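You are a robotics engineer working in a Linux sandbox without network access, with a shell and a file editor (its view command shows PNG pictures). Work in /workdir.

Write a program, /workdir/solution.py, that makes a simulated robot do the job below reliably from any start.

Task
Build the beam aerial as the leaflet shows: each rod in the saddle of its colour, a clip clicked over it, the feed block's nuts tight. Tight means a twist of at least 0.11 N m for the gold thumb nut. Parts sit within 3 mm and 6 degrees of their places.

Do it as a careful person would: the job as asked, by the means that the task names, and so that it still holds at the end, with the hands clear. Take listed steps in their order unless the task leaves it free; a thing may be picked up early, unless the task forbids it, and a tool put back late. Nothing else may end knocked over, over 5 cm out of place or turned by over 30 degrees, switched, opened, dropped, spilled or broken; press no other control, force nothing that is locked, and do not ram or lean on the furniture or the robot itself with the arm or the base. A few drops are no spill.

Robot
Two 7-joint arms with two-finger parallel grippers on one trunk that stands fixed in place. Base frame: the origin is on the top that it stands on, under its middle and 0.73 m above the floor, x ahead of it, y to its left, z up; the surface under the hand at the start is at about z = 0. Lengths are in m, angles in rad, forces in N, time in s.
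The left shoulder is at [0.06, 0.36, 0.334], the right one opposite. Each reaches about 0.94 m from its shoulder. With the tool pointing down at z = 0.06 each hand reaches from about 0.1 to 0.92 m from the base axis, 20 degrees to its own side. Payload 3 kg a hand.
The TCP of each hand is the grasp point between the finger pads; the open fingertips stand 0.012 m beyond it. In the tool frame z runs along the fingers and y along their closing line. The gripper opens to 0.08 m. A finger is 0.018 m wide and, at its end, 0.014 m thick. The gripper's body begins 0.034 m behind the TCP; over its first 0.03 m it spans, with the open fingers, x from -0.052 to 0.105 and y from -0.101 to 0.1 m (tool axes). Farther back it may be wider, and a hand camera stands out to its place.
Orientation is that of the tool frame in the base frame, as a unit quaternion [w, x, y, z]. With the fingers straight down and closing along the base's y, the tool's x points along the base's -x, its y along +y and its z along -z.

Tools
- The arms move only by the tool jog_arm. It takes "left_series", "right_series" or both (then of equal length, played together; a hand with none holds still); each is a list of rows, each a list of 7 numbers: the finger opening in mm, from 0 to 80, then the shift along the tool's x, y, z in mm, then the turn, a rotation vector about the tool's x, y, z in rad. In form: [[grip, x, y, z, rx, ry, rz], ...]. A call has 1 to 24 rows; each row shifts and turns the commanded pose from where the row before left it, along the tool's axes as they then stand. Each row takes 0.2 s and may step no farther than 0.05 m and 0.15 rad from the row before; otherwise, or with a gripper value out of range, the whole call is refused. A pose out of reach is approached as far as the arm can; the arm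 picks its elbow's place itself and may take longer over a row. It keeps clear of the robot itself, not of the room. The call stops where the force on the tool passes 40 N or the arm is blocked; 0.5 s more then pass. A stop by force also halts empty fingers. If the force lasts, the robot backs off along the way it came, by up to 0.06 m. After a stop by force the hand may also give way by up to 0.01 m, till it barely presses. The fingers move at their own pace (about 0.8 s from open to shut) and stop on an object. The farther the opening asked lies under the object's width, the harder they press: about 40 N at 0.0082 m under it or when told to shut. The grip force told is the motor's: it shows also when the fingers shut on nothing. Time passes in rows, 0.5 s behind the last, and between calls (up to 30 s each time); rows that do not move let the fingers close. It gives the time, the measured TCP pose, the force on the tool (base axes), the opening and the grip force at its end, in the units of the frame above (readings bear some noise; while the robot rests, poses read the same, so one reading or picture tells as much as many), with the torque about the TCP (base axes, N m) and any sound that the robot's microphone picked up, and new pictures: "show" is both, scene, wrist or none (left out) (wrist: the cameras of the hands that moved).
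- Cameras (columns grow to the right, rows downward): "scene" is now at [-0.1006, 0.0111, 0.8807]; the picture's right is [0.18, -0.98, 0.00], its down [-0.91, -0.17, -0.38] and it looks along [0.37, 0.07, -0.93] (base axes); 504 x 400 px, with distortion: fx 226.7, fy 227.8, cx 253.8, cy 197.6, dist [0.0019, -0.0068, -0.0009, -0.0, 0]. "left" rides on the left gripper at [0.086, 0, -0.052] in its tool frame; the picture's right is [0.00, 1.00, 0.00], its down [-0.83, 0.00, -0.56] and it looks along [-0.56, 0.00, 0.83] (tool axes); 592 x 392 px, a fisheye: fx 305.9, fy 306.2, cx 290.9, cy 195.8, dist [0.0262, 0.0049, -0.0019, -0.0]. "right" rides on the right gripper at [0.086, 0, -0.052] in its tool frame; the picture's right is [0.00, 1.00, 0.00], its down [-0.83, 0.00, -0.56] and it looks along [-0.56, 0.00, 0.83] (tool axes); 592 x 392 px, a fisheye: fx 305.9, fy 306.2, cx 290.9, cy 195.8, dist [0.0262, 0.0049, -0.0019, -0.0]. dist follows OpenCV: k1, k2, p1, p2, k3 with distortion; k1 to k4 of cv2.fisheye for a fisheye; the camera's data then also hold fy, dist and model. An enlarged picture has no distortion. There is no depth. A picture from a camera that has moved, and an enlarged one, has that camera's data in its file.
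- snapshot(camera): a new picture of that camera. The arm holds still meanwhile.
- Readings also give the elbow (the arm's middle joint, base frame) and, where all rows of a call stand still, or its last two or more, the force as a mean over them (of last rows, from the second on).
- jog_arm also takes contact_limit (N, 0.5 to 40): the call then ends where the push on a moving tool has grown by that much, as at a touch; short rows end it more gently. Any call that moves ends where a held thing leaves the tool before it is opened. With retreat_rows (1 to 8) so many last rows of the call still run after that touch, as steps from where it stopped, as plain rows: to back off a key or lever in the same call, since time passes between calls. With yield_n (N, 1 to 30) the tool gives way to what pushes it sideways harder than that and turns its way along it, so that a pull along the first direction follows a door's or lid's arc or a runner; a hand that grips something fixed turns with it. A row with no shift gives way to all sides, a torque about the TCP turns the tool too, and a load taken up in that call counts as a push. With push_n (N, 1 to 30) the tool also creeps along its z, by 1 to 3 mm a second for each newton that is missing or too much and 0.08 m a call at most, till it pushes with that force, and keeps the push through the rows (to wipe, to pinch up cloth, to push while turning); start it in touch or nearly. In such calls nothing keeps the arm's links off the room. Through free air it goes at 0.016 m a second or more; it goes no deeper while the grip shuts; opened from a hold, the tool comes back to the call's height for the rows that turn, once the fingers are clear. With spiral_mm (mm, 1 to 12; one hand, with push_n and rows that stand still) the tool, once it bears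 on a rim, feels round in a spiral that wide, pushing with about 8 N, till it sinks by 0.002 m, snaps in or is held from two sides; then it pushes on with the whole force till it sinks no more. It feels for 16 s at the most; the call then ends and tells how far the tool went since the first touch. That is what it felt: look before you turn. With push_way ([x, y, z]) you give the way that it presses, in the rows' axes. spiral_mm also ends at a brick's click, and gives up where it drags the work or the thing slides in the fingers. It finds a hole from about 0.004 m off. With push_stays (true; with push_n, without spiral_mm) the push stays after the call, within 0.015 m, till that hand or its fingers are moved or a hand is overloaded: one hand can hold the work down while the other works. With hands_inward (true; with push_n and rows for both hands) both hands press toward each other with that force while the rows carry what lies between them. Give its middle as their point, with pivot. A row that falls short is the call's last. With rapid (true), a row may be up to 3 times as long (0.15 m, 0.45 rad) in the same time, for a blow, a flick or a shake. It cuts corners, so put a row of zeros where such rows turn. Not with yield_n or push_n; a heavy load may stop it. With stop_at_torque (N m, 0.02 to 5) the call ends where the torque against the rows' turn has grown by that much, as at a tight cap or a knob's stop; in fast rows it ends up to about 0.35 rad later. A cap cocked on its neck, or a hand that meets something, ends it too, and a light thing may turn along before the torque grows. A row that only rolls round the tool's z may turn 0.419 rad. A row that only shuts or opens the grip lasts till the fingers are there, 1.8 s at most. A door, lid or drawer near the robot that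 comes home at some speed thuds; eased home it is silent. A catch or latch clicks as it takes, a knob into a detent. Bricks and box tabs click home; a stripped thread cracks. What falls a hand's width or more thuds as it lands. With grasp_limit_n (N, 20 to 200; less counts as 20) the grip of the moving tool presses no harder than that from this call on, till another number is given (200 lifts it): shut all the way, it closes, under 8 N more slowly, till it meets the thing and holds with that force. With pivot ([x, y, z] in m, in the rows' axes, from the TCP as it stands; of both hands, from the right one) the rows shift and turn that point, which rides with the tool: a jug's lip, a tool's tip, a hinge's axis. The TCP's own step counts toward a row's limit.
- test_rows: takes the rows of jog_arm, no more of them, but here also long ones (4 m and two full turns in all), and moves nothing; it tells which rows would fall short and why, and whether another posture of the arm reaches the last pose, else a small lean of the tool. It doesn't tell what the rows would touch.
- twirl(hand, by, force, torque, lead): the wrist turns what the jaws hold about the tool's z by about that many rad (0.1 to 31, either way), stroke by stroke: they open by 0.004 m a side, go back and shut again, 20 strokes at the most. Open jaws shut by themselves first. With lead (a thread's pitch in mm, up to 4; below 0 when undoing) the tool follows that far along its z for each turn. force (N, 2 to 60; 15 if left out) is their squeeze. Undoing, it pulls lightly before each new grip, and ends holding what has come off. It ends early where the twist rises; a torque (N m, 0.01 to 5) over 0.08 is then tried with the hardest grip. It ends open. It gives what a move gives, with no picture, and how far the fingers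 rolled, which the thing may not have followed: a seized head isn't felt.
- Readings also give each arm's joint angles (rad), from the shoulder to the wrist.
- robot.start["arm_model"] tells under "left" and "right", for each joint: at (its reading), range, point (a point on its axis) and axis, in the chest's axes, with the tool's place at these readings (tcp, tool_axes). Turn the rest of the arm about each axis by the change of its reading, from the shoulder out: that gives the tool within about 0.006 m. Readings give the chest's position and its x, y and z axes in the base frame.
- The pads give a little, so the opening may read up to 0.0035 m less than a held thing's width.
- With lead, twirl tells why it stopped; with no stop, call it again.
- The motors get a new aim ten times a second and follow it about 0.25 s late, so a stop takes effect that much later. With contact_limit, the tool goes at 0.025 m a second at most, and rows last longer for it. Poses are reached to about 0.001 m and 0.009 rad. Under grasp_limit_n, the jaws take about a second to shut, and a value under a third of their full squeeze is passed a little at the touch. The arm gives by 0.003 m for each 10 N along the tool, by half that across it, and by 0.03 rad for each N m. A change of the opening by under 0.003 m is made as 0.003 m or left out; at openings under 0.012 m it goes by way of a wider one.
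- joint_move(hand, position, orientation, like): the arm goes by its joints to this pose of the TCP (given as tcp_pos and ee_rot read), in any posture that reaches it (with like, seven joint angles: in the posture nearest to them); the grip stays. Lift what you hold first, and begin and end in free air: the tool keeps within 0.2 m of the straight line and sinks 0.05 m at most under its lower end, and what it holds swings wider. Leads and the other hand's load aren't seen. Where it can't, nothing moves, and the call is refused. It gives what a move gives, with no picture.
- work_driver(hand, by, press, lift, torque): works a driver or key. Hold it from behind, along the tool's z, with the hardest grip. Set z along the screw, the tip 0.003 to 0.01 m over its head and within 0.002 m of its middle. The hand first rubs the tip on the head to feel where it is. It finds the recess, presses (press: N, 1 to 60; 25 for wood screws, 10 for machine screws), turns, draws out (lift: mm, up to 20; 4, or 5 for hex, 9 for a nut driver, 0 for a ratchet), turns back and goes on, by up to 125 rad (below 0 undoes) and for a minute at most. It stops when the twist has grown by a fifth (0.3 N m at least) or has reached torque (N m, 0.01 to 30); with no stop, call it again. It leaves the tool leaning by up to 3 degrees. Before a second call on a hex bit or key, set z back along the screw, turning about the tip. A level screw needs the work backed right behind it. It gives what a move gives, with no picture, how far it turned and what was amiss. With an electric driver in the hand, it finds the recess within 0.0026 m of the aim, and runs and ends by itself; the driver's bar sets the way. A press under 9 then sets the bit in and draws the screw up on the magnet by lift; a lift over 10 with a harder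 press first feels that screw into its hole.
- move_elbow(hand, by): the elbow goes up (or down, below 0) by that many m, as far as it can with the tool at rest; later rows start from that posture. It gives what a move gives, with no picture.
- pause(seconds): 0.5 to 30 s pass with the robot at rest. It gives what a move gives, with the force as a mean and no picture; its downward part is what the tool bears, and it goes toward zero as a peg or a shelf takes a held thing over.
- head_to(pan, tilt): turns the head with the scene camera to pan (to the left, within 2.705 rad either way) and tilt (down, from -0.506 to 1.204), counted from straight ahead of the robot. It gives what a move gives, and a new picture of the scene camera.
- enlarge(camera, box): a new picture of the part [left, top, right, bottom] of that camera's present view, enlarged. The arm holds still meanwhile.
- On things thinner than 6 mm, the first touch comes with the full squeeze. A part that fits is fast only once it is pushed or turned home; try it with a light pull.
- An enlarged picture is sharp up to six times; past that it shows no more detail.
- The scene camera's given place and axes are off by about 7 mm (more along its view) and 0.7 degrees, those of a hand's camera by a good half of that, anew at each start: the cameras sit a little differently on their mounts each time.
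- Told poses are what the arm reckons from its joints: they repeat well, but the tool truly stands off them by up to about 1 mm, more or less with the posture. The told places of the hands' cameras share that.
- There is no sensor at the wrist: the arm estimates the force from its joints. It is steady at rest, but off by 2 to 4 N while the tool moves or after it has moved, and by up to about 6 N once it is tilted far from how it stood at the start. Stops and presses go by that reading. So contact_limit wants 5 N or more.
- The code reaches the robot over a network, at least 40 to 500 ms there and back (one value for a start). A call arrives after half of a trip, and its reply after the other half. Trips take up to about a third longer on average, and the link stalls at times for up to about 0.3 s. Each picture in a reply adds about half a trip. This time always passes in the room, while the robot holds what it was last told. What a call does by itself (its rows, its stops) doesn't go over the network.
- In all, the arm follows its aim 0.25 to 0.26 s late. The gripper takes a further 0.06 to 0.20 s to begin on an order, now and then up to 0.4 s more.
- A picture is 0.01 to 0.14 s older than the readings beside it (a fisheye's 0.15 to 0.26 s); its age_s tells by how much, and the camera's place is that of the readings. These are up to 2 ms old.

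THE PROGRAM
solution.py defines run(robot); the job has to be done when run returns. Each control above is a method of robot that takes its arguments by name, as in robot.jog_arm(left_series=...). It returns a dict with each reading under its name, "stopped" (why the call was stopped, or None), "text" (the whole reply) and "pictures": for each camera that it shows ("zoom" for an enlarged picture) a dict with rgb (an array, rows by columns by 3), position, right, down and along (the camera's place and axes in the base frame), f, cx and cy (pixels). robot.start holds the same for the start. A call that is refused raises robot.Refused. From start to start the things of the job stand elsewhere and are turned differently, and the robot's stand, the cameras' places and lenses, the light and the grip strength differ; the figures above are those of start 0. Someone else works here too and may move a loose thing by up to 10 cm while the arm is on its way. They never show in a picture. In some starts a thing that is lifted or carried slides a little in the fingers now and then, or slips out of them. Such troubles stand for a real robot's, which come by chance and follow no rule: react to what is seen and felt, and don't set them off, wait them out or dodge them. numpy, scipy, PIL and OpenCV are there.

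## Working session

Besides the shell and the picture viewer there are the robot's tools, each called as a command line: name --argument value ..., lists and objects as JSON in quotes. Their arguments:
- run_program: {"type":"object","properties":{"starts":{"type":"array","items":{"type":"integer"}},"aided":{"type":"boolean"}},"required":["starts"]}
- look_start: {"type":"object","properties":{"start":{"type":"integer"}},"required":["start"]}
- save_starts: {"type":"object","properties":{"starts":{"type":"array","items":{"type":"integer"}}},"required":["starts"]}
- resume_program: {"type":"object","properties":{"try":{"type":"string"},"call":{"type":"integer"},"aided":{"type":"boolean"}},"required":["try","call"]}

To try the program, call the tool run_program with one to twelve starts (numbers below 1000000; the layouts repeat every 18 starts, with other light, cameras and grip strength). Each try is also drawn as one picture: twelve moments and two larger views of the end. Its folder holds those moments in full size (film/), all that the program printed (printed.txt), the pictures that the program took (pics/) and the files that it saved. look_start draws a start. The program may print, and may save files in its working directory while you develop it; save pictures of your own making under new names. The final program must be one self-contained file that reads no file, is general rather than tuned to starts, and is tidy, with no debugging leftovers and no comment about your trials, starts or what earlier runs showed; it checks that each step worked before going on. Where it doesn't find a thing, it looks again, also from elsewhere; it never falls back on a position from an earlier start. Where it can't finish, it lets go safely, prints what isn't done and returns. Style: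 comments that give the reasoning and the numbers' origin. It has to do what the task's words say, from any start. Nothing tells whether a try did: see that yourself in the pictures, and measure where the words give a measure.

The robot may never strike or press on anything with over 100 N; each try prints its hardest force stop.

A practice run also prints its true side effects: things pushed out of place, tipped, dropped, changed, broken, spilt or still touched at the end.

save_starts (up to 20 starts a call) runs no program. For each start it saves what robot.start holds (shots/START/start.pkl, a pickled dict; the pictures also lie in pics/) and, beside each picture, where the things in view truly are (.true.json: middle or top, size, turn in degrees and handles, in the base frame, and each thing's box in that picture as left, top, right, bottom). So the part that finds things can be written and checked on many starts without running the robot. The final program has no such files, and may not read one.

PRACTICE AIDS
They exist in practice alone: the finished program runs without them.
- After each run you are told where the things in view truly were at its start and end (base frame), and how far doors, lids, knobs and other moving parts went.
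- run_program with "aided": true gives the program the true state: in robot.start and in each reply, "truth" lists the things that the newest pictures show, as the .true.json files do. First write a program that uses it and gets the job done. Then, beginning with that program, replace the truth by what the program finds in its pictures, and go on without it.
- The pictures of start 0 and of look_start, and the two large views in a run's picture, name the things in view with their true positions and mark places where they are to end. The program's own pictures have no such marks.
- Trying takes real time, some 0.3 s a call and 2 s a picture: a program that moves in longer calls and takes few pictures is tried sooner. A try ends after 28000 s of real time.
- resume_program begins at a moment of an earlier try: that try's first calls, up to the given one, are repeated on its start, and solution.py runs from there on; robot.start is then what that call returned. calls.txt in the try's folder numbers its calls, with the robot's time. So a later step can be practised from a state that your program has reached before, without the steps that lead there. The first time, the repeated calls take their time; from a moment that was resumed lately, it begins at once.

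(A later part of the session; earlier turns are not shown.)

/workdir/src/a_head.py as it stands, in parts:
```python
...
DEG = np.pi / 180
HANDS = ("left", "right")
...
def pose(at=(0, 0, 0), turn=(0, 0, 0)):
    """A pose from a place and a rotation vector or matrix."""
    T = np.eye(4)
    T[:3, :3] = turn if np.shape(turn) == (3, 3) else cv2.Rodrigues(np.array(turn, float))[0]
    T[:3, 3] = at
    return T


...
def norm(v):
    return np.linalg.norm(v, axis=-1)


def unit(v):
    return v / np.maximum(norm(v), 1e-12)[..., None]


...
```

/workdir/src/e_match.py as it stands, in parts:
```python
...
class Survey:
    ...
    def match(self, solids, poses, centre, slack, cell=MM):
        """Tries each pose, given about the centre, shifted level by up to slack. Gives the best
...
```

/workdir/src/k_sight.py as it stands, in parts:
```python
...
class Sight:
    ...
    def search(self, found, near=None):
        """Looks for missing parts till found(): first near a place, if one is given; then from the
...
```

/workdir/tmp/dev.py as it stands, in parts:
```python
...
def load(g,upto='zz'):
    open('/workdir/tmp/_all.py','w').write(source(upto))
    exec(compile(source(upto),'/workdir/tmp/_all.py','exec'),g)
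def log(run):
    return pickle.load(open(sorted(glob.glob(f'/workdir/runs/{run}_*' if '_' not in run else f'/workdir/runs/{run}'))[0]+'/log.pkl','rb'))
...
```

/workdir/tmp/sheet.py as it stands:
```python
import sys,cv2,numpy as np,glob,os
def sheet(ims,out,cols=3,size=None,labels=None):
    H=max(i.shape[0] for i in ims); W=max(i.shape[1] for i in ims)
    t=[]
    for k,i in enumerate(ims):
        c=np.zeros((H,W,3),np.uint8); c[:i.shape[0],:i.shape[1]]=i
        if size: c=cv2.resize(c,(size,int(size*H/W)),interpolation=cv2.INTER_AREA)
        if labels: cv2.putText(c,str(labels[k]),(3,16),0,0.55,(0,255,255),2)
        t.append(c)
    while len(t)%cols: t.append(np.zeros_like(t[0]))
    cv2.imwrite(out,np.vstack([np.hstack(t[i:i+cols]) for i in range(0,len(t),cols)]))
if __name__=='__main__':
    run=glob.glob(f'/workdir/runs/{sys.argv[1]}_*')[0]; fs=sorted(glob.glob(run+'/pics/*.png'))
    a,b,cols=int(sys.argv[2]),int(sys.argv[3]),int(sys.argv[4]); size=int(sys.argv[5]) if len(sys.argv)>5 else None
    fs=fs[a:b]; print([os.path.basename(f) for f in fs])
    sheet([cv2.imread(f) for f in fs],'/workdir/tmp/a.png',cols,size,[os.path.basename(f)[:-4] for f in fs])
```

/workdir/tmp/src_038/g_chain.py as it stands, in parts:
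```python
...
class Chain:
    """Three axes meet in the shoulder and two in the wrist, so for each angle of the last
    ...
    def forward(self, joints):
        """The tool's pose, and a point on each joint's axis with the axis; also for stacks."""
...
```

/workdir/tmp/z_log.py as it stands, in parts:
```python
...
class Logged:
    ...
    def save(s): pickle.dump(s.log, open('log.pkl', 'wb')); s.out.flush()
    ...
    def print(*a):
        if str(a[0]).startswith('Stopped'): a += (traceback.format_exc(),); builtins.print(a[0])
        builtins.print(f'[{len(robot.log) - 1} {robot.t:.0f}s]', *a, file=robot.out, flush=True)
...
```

View /workdir/pics/a.png

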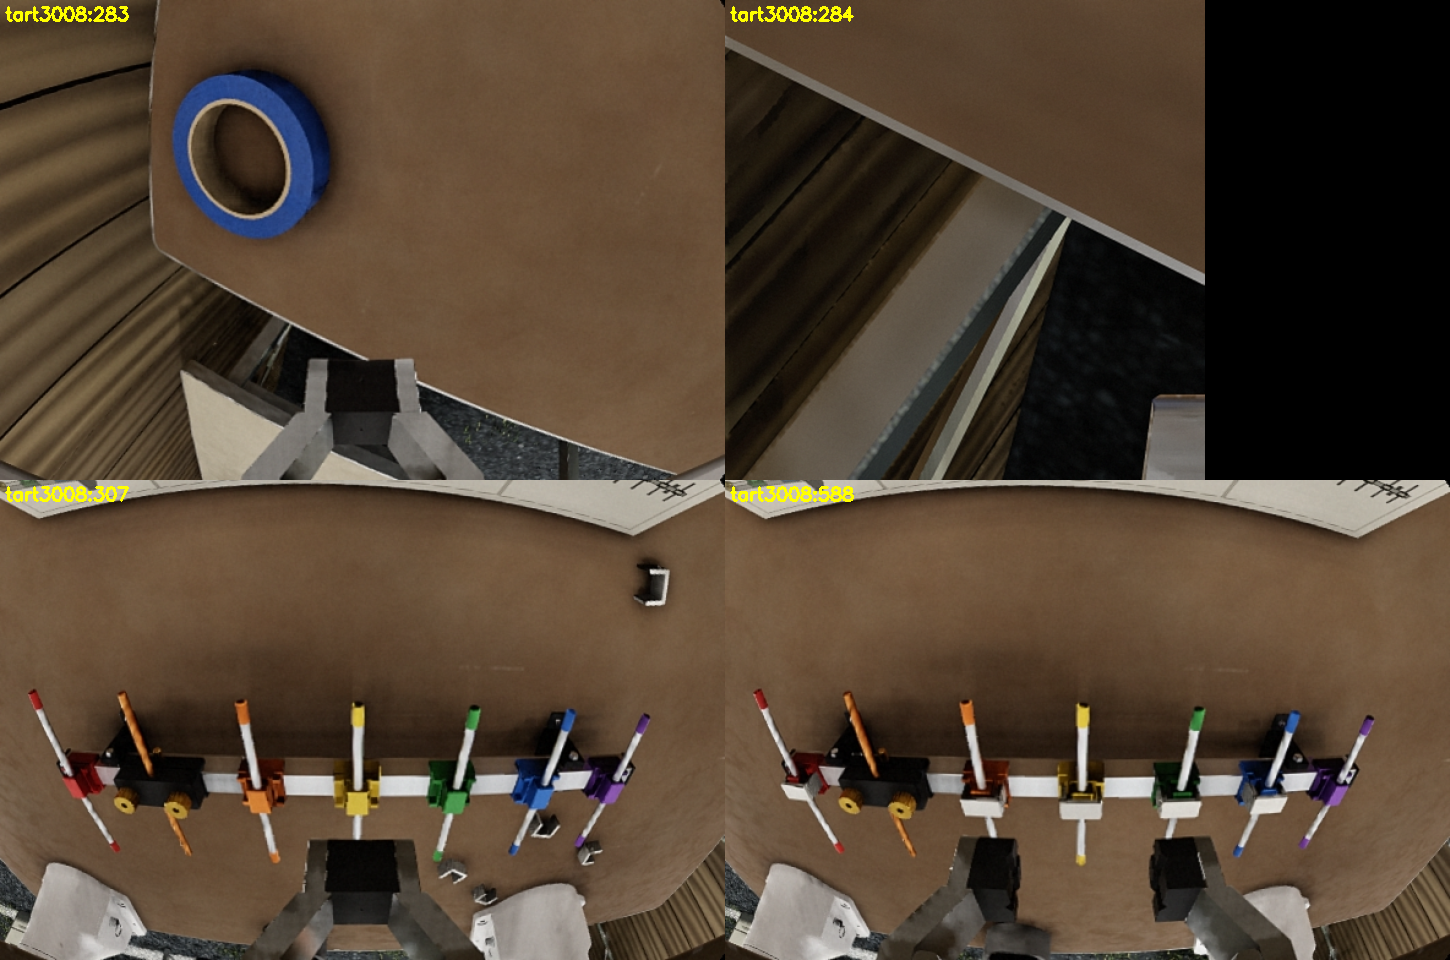

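```bash
cd /workdir/tmp; cat dev.py | head -70
```

```text
import sys,glob,pickle,json,os,time
import numpy as np, cv2
np.set_printoptions(precision=4,suppress=True,linewidth=170)
sys.path.insert(0,'/workdir/tmp')
from sheet import sheet
def source(upto='zz'):
    return ''.join(open(f).read() for f in sorted(glob.glob(os.environ.get('SRC','/workdir/src')+'/*.py')) if os.path.basename(f)<=upto+'zzz')
def load(g,upto='zz'):
    open('/workdir/tmp/_all.py','w').write(source(upto))
    exec(compile(source(upto),'/workdir/tmp/_all.py','exec'),g)
def log(run):
    return pickle.load(open(sorted(glob.glob(f'/workdir/runs/{run}_*' if '_' not in run else f'/workdir/runs/{run}'))[0]+'/log.pkl','rb'))
def overlay(g,view,things,k=1,blockers=()):
    im=cv2.resize(view.rgb[...,::-1],None,fx=k,fy=k,interpolation=cv2.INTER_CUBIC).copy()
    for solids,T in things:
        P,n,o=g['edges_seen'](view,solids,T,blockers)
        uv=(view.project(g['carry'](T,P))+0.5)*k-0.5
        for (u,v),oo in zip(uv,o): cv2.circle(im,(int(u*16),int(v*16)),20,(255,0,255) if oo else (255,128,0),-1,cv2.LINE_AA,4)
    return im
class Replay:
    """Gives back the logged replies of a run, in order."""
    class Refused(Exception): pass
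    def __init__(s,run):
        s.dir=sorted(glob.glob(f'/workdir/runs/{run}*'))[0]; s.log=pickle.load(open(s.dir+'/log.pkl','rb')); s.k=0
        nums=sorted({int(os.path.basename(f).split('_')[0]) for f in glob.glob(s.dir+'/pics/*.png')})
        s.num=dict(zip([k for k,(n,a,r) in enumerate(s.log) if not isinstance(r,str) and r.get('pictures')],nums)); s.start=s.reply(0)
    def reply(s,k):
        r=s.log[k][2]
        if isinstance(r,str): raise s.Refused(r)
        r=dict(r)
        if r.get('pictures'):
            r['pictures']={c:dict(p,rgb=s.rgb(k,c)) for c,p in r['pictures'].items()}
        return r
    def rgb(s,k,c):
        return cv2.imread(f'{s.dir}/pics/{s.num[k]:03d}_{c}.png')[...,::-1].copy()
    def seek(s,name,after=0,**kw):
        s.k=next(k for k,(n,a,r) in enumerate(s.log) if k>after and n==name and all(a.get(x)==y for x,y in kw.items()))-1
    def __getattr__(s,name):
        def call(**kw):
            s.k+=1
            if s.k>=len(s.log): raise EOFError('end of log')
            assert s.log[s.k][0]==name,(s.k,name,s.log[s.k][0])
            return s.reply(s.k)
        return call
```

```bash
cd /workdir/tmp; export OMP_NUM_THREADS=1 OPENBLAS_NUM_THREADS=1; cat > t70.py <<'EOF'
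from dev import *
import re
load(globals())
rows=[]; car=[]
for d in sorted(glob.glob('/workdir/runs/0[23]*')):
    if not os.path.exists(d+'/log.pkl') or not os.path.exists(d+'/out.txt'): continue
    txt=open(d+'/out.txt').read()
    if 'DROP' in txt: continue
    L=pickle.load(open(d+'/log.pkl','rb')); st=L[0][2]
    if 'arm_model' not in st: continue
    lines=txt.splitlines()
    for i,l in enumerate(lines):
        m=re.match(r'\[(\d+) \d+s\] (.*): the part slipped',l)
        if not m: continue
        k=int(m.group(1)); name,kw,r=L[k]
        h=kw.get('hand') or ('left' if 'left_series' in kw else 'right')
        kind=[re.search(r'grasp (\w+)',x).group(1) for x in lines[:i] if 'grasp ' in x][-1]
        f=next((re.search(r'\[\s*(-?[\d.]+)\s+(-?[\d.]+)\s+(-?[\d.]+)\s*\]',x.split('] ',1)[1]) for x in lines[i:] if f'found {kind}' in x),None)
        p=np.array(r[h+'_tcp_pos']); q=np.array(f.groups(),float) if f else np.full(3,np.nan)
        print(os.path.basename(d),k,name[:5],kind,p.round(3),'dist %.3f'%norm((p-q)[:2]))
EOF
python3 t70.py | sort -k4,4 -s | cut -c1-90
```

```text
020_start370 76 jog_a block [ 0.301 -0.058  0.024] dist 0.041
021_start464 82 jog_a block [0.468 0.112 0.085] dist 0.023
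038_start1001 108 jog_a block [ 0.494 -0.202  0.084] dist 0.018
038_start1001 284 jog_a blue [ 0.494 -0.568  0.135] dist 0.001
020_start367 275 joint clip [0.215 0.184 0.135] dist 0.064
020_start367 549 joint clip [0.26  0.196 0.176] dist 0.214
020_start375 406 jog_a clip [ 0.466 -0.538  0.132] dist 0.067
020_start375 474 joint clip [0.336 0.101 0.142] dist 0.101
020_start376 364 joint clip [0.158 0.135 0.125] dist 0.004
020_start376 546 jog_a clip [ 0.53  -0.498  0.047] dist 0.085
021_start403 328 jog_a clip [ 0.398 -0.288  0.091] dist 0.019
021_start403 340 joint clip [ 0.346 -0.348  0.132] dist 0.065
021_start403 516 jog_a clip [ 0.536 -0.475  0.071] dist 0.084
028_start1005 477 jog_a clip [0.232 0.185 0.067] dist 0.031
028_start1006 565 joint clip [ 0.466 -0.383  0.128] dist 0.220
028_start1008 83 joint clip [0.153 0.146 0.132] dist 0.071
038_start1001 375 joint clip [0.59  0.166 0.138] dist 0.322
038_start2038 246 joint clip [ 0.546 -0.374  0.127] dist 0.135
038_start2063 377 joint clip [ 0.164 -0.164  0.144] dist 0.120
038_start2063 523 joint clip [ 0.174 -0.076  0.131] dist 0.075
038_start2101 679 jog_a clip [0.197 0.211 0.066] dist 0.012
039_start3007 250 joint clip [ 0.486 -0.137  0.147] dist 0.255
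039_start3007 300 joint clip [ 0.478 -0.438  0.144] dist 0.231
039_start3008 282 joint clip [0.554 0.387 0.158] dist 0.381
039_start3008 508 jog_a clip [ 0.485 -0.471  0.077] dist 0.010
028_start1006 238 jog_a green [ 0.14  -0.139  0.133] dist 0.001
028_start1006 102 joint nut [ 0.386 -0.022  0.136] dist 0.050
039_start3000 252 joint orange [0.354 0.002 0.134] dist 0.040
021_start390 297 jog_a purple [0.438 0.507 0.08 ] dist 0.011
038_start2063 318 joint purple [ 0.468 -0.461  0.134] dist 0.038
038_start2063 327 joint purple [ 0.441 -0.441  0.134] dist 0.015
028_start1009 153 jog_a red [0.406 0.483 0.119] dist 0.002
021_start403 166 jog_a yellow [ 0.657 -0.364  0.119] dist 0.002
021_start440 196 jog_a yellow [ 0.551 -0.462  0.044] dist 0.019
```

```bash
cd /workdir/tmp; export OMP_NUM_THREADS=1 OPENBLAS_NUM_THREADS=1; cat > t71.py <<'EOF'
from dev import *
load(globals())
out=[]
for d in sorted(glob.glob('/workdir/runs/039*')):
    L=pickle.load(open(d+'/log.pkl','rb')); st=L[0][2]
    chest=pose(st["chest position"],np.array(st["chest axes"]).T); C={h:Chain(st['arm_model'][h],chest) for h in HANDS}
    prev=st; gaps=[]; o=[]
    for k,(name,kw,r) in enumerate(L[1:],1):
        if isinstance(r,str): continue
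        if name=='enlarge' and r['cpu']<0.05: gaps.append(r['t']-prev['t'])
        if name=='joint_move' and not r['stopped']:
            h=kw['hand']; a,b=(np.array(x[h+'_joint angles']) for x in (prev,r))
            P=C[h].forward(np.linspace(a,b,30))[0][:,:3,3]
            o.append([r['t']-prev['t']-r['cpu'],np.abs(b-a).max(),norm(np.diff(P,axis=0)).sum(),P[:,2].max(),r[h+'_gripper_force']>5 and r[h+'_gripper_width']>0.002,r['cpu']])
        prev=r
    o=np.array(o); o[:,0]-=np.median(gaps)/1.5; out.append(o); print(d[-4:],np.median(gaps).round(2),len(o),o[:,4].sum(),end='; ')
o=np.vstack(out); np.save('jm.npy',o); print()
s=o[o[:,5]<1]
for lo,hi in zip([0,.05,.1,.2,.3,.5,.8,1.2,2,3],[.05,.1,.2,.3,.5,.8,1.2,2,3,7]):
    m=s[(s[:,1]>=lo)&(s[:,1]<hi)]
    if len(m): print(lo,hi,len(m),'dq %.2f'%m[:,1].mean(),'T',np.percentile(m[:,0],[10,50,90]).round(2),'len',np.percentile(m[:,2],[10,50,90]).round(2))
l=o[o[:,4]>0]; print('loaded: len',np.percentile(l[:,2],[10,50,90,99]),'height',np.percentile(l[:,3],[10,50,90,99]),'dq',np.percentile(l[:,1],[10,50,90]))
A=np.c_[np.ones(len(s)),s[:,1],s[:,2]]; print(np.linalg.lstsq(A,s[:,0],rcond=None)[0])
EOF
python3 t71.py
```

```text
Traceback (most recent call last):
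  File "/workdir/tmp/t71.py", line 10, in <module>
    if name=='enlarge' and r['cpu']<0.05: gaps.append(r['t']-prev['t'])
                                                      ~^^^^^
KeyError: 't'
```

```bash
cd /workdir/tmp; export OMP_NUM_THREADS=1 OPENBLAS_NUM_THREADS=1; cat > t71.py <<'EOF'
from dev import *
load(globals())
out=[]
for d in sorted(glob.glob('/workdir/runs/039*')):
    L=pickle.load(open(d+'/log.pkl','rb')); st=L[0][2]
    chest=pose(st["chest position"],np.array(st["chest axes"]).T); C={h:Chain(st['arm_model'][h],chest) for h in HANDS}
    prev=st; gaps=[]; o=[]; fresh=True
    for k,(name,kw,r) in enumerate(L[1:],1):
        if isinstance(r,str) or 't' not in r: fresh=False; continue
        if name=='jog_arm' and fresh and not r['stopped'] and len(kw)==1 and len(list(kw.values())[0])>2: gaps.append(r['t']-prev['t']-r['cpu']-0.2*len(list(kw.values())[0]))
        if name=='joint_move' and not r['stopped'] and fresh:
            h=kw['hand']; a,b=(np.array(x[h+'_joint angles']) for x in (prev,r))
            P=C[h].forward(np.linspace(a,b,30))[0][:,:3,3]
            o.append([r['t']-prev['t']-r['cpu'],np.abs(b-a).max(),norm(np.diff(P,axis=0)).sum(),P[:,2].max(),r[h+'_gripper_force']>5 and r[h+'_gripper_width']>0.002,r['cpu']])
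        prev=r; fresh=True
    o=np.array(o); o[:,0]-=np.median(gaps); out.append(o); print(d[-4:],np.median(gaps).round(2),len(o),o[:,4].sum(),end='; ')
o=np.vstack(out); np.save('jm.npy',o); print()
s=o[o[:,5]<1]
for lo,hi in zip([0,.05,.1,.2,.3,.5,.8,1.2,2,3],[.05,.1,.2,.3,.5,.8,1.2,2,3,7]):
    m=s[(s[:,1]>=lo)&(s[:,1]<hi)]
    if len(m): print(lo,hi,len(m),'dq %.2f'%m[:,1].mean(),'T',np.percentile(m[:,0],[10,50,90]).round(2),'len',np.percentile(m[:,2],[10,50,90]).round(2))
l=o[o[:,4]>0]; print('loaded: len',np.percentile(l[:,2],[10,50,90,99]),'height',np.percentile(l[:,3],[10,50,90,99]),'dq',np.percentile(l[:,1],[10,50,90]),'v',np.percentile(l[:,2]/l[:,0],[10,50,90]))
A=np.c_[np.ones(len(s)),s[:,1],s[:,2]]; print(np.linalg.lstsq(A,s[:,0],rcond=None)[0])
EOF
python3 t71.py
```

```text
3000 0.6 105 45.0; 3001 0.9 104 43.0; 3002 0.6 102 35.0; 3003 0.6 94 38.0; 3004 0.67 122 40.0; 3005 0.8 103 40.0; 3006 0.8 101 36.0; 3007 0.77 108 44.0; 3008 0.8 114 38.0; 3009 0.64 105 37.0; 3010 0.78 100 37.0; 3011 0.7 95 37.0; 
0.05 0.1 1 dq 0.08 T [0.36 0.36 0.36] len [0.01 0.01 0.01]
0.1 0.2 6 dq 0.17 T [0.44 0.5  0.58] len [0.04 0.06 0.12]
0.2 0.3 21 dq 0.25 T [0.52 0.59 0.7 ] len [0.01 0.07 0.14]
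0.3 0.5 103 dq 0.40 T [0.68 0.9  1.71] len [0.02 0.17 0.39]
0.5 0.8 298 dq 0.67 T [1.  1.3 2.1] len [0.05 0.29 0.5 ]
0.8 1.2 407 dq 0.97 T [1.4  1.79 2.49] len [0.08 0.45 0.66]
1.2 2 305 dq 1.48 T [2.   2.39 2.93] len [0.06 0.41 0.74]
2 3 62 dq 2.45 T [2.99 3.53 4.09] len [0.05 0.18 0.54]
3 7 28 dq 3.54 T [4.44 5.06 6.69] len [0.03 0.2  0.51]
loaded: len [0.0719 0.2242 0.4952 0.689 ] height [0.1325 0.1398 0.208  0.4439] dq [0.4379 0.924  1.8666] v [0.0393 0.1462 0.2679]
[0.3235 1.2534 0.8142]
```

```bash
cd /workdir/tmp; export OMP_NUM_THREADS=1 OPENBLAS_NUM_THREADS=1; cat > t72.py <<'EOF'
from dev import *
import re
load(globals())
for d in sorted(glob.glob('/workdir/runs/0[23]*')):
    if not os.path.exists(d+'/log.pkl') or not os.path.exists(d+'/out.txt'): continue
    txt=open(d+'/out.txt').read()
    if 'DROP' in txt: continue
    L=pickle.load(open(d+'/log.pkl','rb')); st=L[0][2]
    lines=txt.splitlines()
    chest=pose(st["chest position"],np.array(st["chest axes"]).T); C={h:Chain(st['arm_model'][h],chest) for h in HANDS}
    for i,l in enumerate(lines):
        m=re.match(r'\[(\d+) \d+s\] (.*): the part slipped',l)
        if not m: continue
        k=int(m.group(1)); name,kw,r=L[k]
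        h=kw.get('hand') or ('left' if 'left_series' in kw else 'right')
        g=[x for x in lines[:i] if 'grasp ' in x][-1]; kind=re.search(r'grasp (\w+)',g).group(1); kg=int(g[1:].split()[0])
        if kind!='clip': continue
        f=next((re.search(r'\[\s*(-?[\d.]+)\s+(-?[\d.]+)\s+(-?[\d.]+)\s*\]',x.split('] ',1)[1]) for x in lines[i:] if f'found {kind}' in x),None)
        p=np.array(r[h+'_tcp_pos']); q=np.array(f.groups(),float)
        prev=[x[2] for x in L[:k] if not isinstance(x[2],str) and 't' in x[2]][-1]
        a,b=(np.array(x[h+'_joint angles']) for x in (prev,r))
        T=C[h].forward(np.array([a+0.8*(b-a),b]))[0]; v=unit((T[1]-T[0])[:2,3]); e=(q-p)[:2]
        print(os.path.basename(d)[4:],name[:3],'gone %.2f'%norm((p-prev[h+'_tcp_pos'])[:2]),'dt %.1f'%(r['t']-prev['t']-r['cpu']),'along %.2f across %.2f'%(e@v,e[0]*v[1]-e[1]*v[0]),'tilt %.0f'%(np.arccos(-T[1,2,2])/DEG),'w',L[kg][2][h+'_gripper_width'],prev[h+'_gripper_width'],r[h+'_gripper_width'],'F',prev[h+'_gripper_force'])
EOF
python3 t72.py | sort -k2,2 -s
```

```text
Traceback (most recent call last):
  File "/workdir/tmp/t72.py", line 23, in <module>
    print(os.path.basename(d)[4:],name[:3],'gone %.2f'%norm((p-prev[h+'_tcp_pos'])[:2]),'dt %.1f'%(r['t']-prev['t']-r['cpu']),'along %.2f across %.2f'%(e@v,e[0]*v[1]-e[1]*v[0]),'tilt %.0f'%(np.arccos(-T[1,2,2])/DEG),'w',L[kg][2][h+'_gripper_width'],prev[h+'_gripper_width'],r[h+'_gripper_width'],'F',prev[h+'_gripper_force'])
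                                                                                                                    ~^^^^^^^
KeyError: 'cpu'
```

```bash
cd /workdir/tmp; export OMP_NUM_THREADS=1 OPENBLAS_NUM_THREADS=1; sed -i "s/r\['cpu'\]/r.get('cpu',0)/" t72.py; python3 t72.py | sort -k2,2 -s
```

```text
start375 jog gone 0.00 dt 1.9 along 0.06 across -0.03 tilt 50 w 0.0264 0.0264 0.0 F 37.1
start376 jog gone 0.00 dt 1.8 along 0.07 across 0.05 tilt 14 w 0.0263 0.0266 0.0 F 31.0
start403 jog gone 0.00 dt 1.7 along -0.02 across -0.00 tilt 19 w 0.0194 0.0194 0.0 F 31.5
start403 jog gone 0.00 dt 1.5 along -0.01 across 0.08 tilt 50 w 0.0265 0.0265 0.0 F 31.9
start1005 jog gone 0.00 dt 1.5 along -0.03 across 0.01 tilt 15 w 0.0196 0.0196 0.0 F 37.0
start2101 jog gone 0.00 dt 1.3 along 0.01 across 0.01 tilt 15 w 0.0267 0.0267 0.0 F 25.7
start3008 jog gone 0.00 dt 1.5 along 0.01 across -0.00 tilt 48 w 0.0198 0.0198 0.0 F 27.9
start367 joi gone 0.07 dt 3.7 along -0.06 across 0.02 tilt 50 w 0.0265 0.0265 0.0 F 36.1
start367 joi gone 0.01 dt 1.5 along -0.21 across -0.02 tilt 27 w 0.0265 0.0265 0.0 F 36.0
start375 joi gone 0.11 dt 1.5 along 0.01 across -0.10 tilt 13 w 0.0265 0.0265 0.0 F 36.2
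start376 joi gone 0.03 dt 2.2 along -0.00 across -0.00 tilt 1 w 0.0266 0.0266 0.0 F 30.4
start403 joi gone 0.10 dt 2.8 along -0.00 across 0.06 tilt 15 w 0.0196 0.0196 0.0 F 32.4
start1006 joi gone 0.02 dt 2.9 along -0.01 across -0.22 tilt 5 w 0.0267 0.0267 0.0 F 27.0
start1008 joi gone 0.20 dt 3.2 along -0.07 across -0.02 tilt 18 w 0.0196 0.0196 0.0 F 41.2
start1001 joi gone 0.08 dt 2.3 along -0.30 across 0.12 tilt 44 w 0.0264 0.0264 0.0 F 29.0
start2038 joi gone 0.03 dt 1.5 along 0.01 across -0.14 tilt 18 w 0.0265 0.0265 0.0 F 24.1
start2063 joi gone 0.04 dt 2.5 along 0.10 across 0.07 tilt 29 w 0.0264 0.0264 0.0 F 42.7
start2063 joi gone 0.04 dt 1.7 along -0.08 across 0.00 tilt 14 w 0.0195 0.0195 0.0 F 43.3
start3007 joi gone 0.16 dt 2.4 along -0.23 across -0.10 tilt 36 w 0.0266 0.0266 0.0 F 30.0
start3007 joi gone 0.06 dt 3.6 along 0.22 across 0.07 tilt 15 w 0.0266 0.0266 0.0 F 29.7
start3008 joi gone 0.06 dt 1.6 along 0.31 across -0.22 tilt 20 w 0.0266 0.0266 0.0 F 28.0
```

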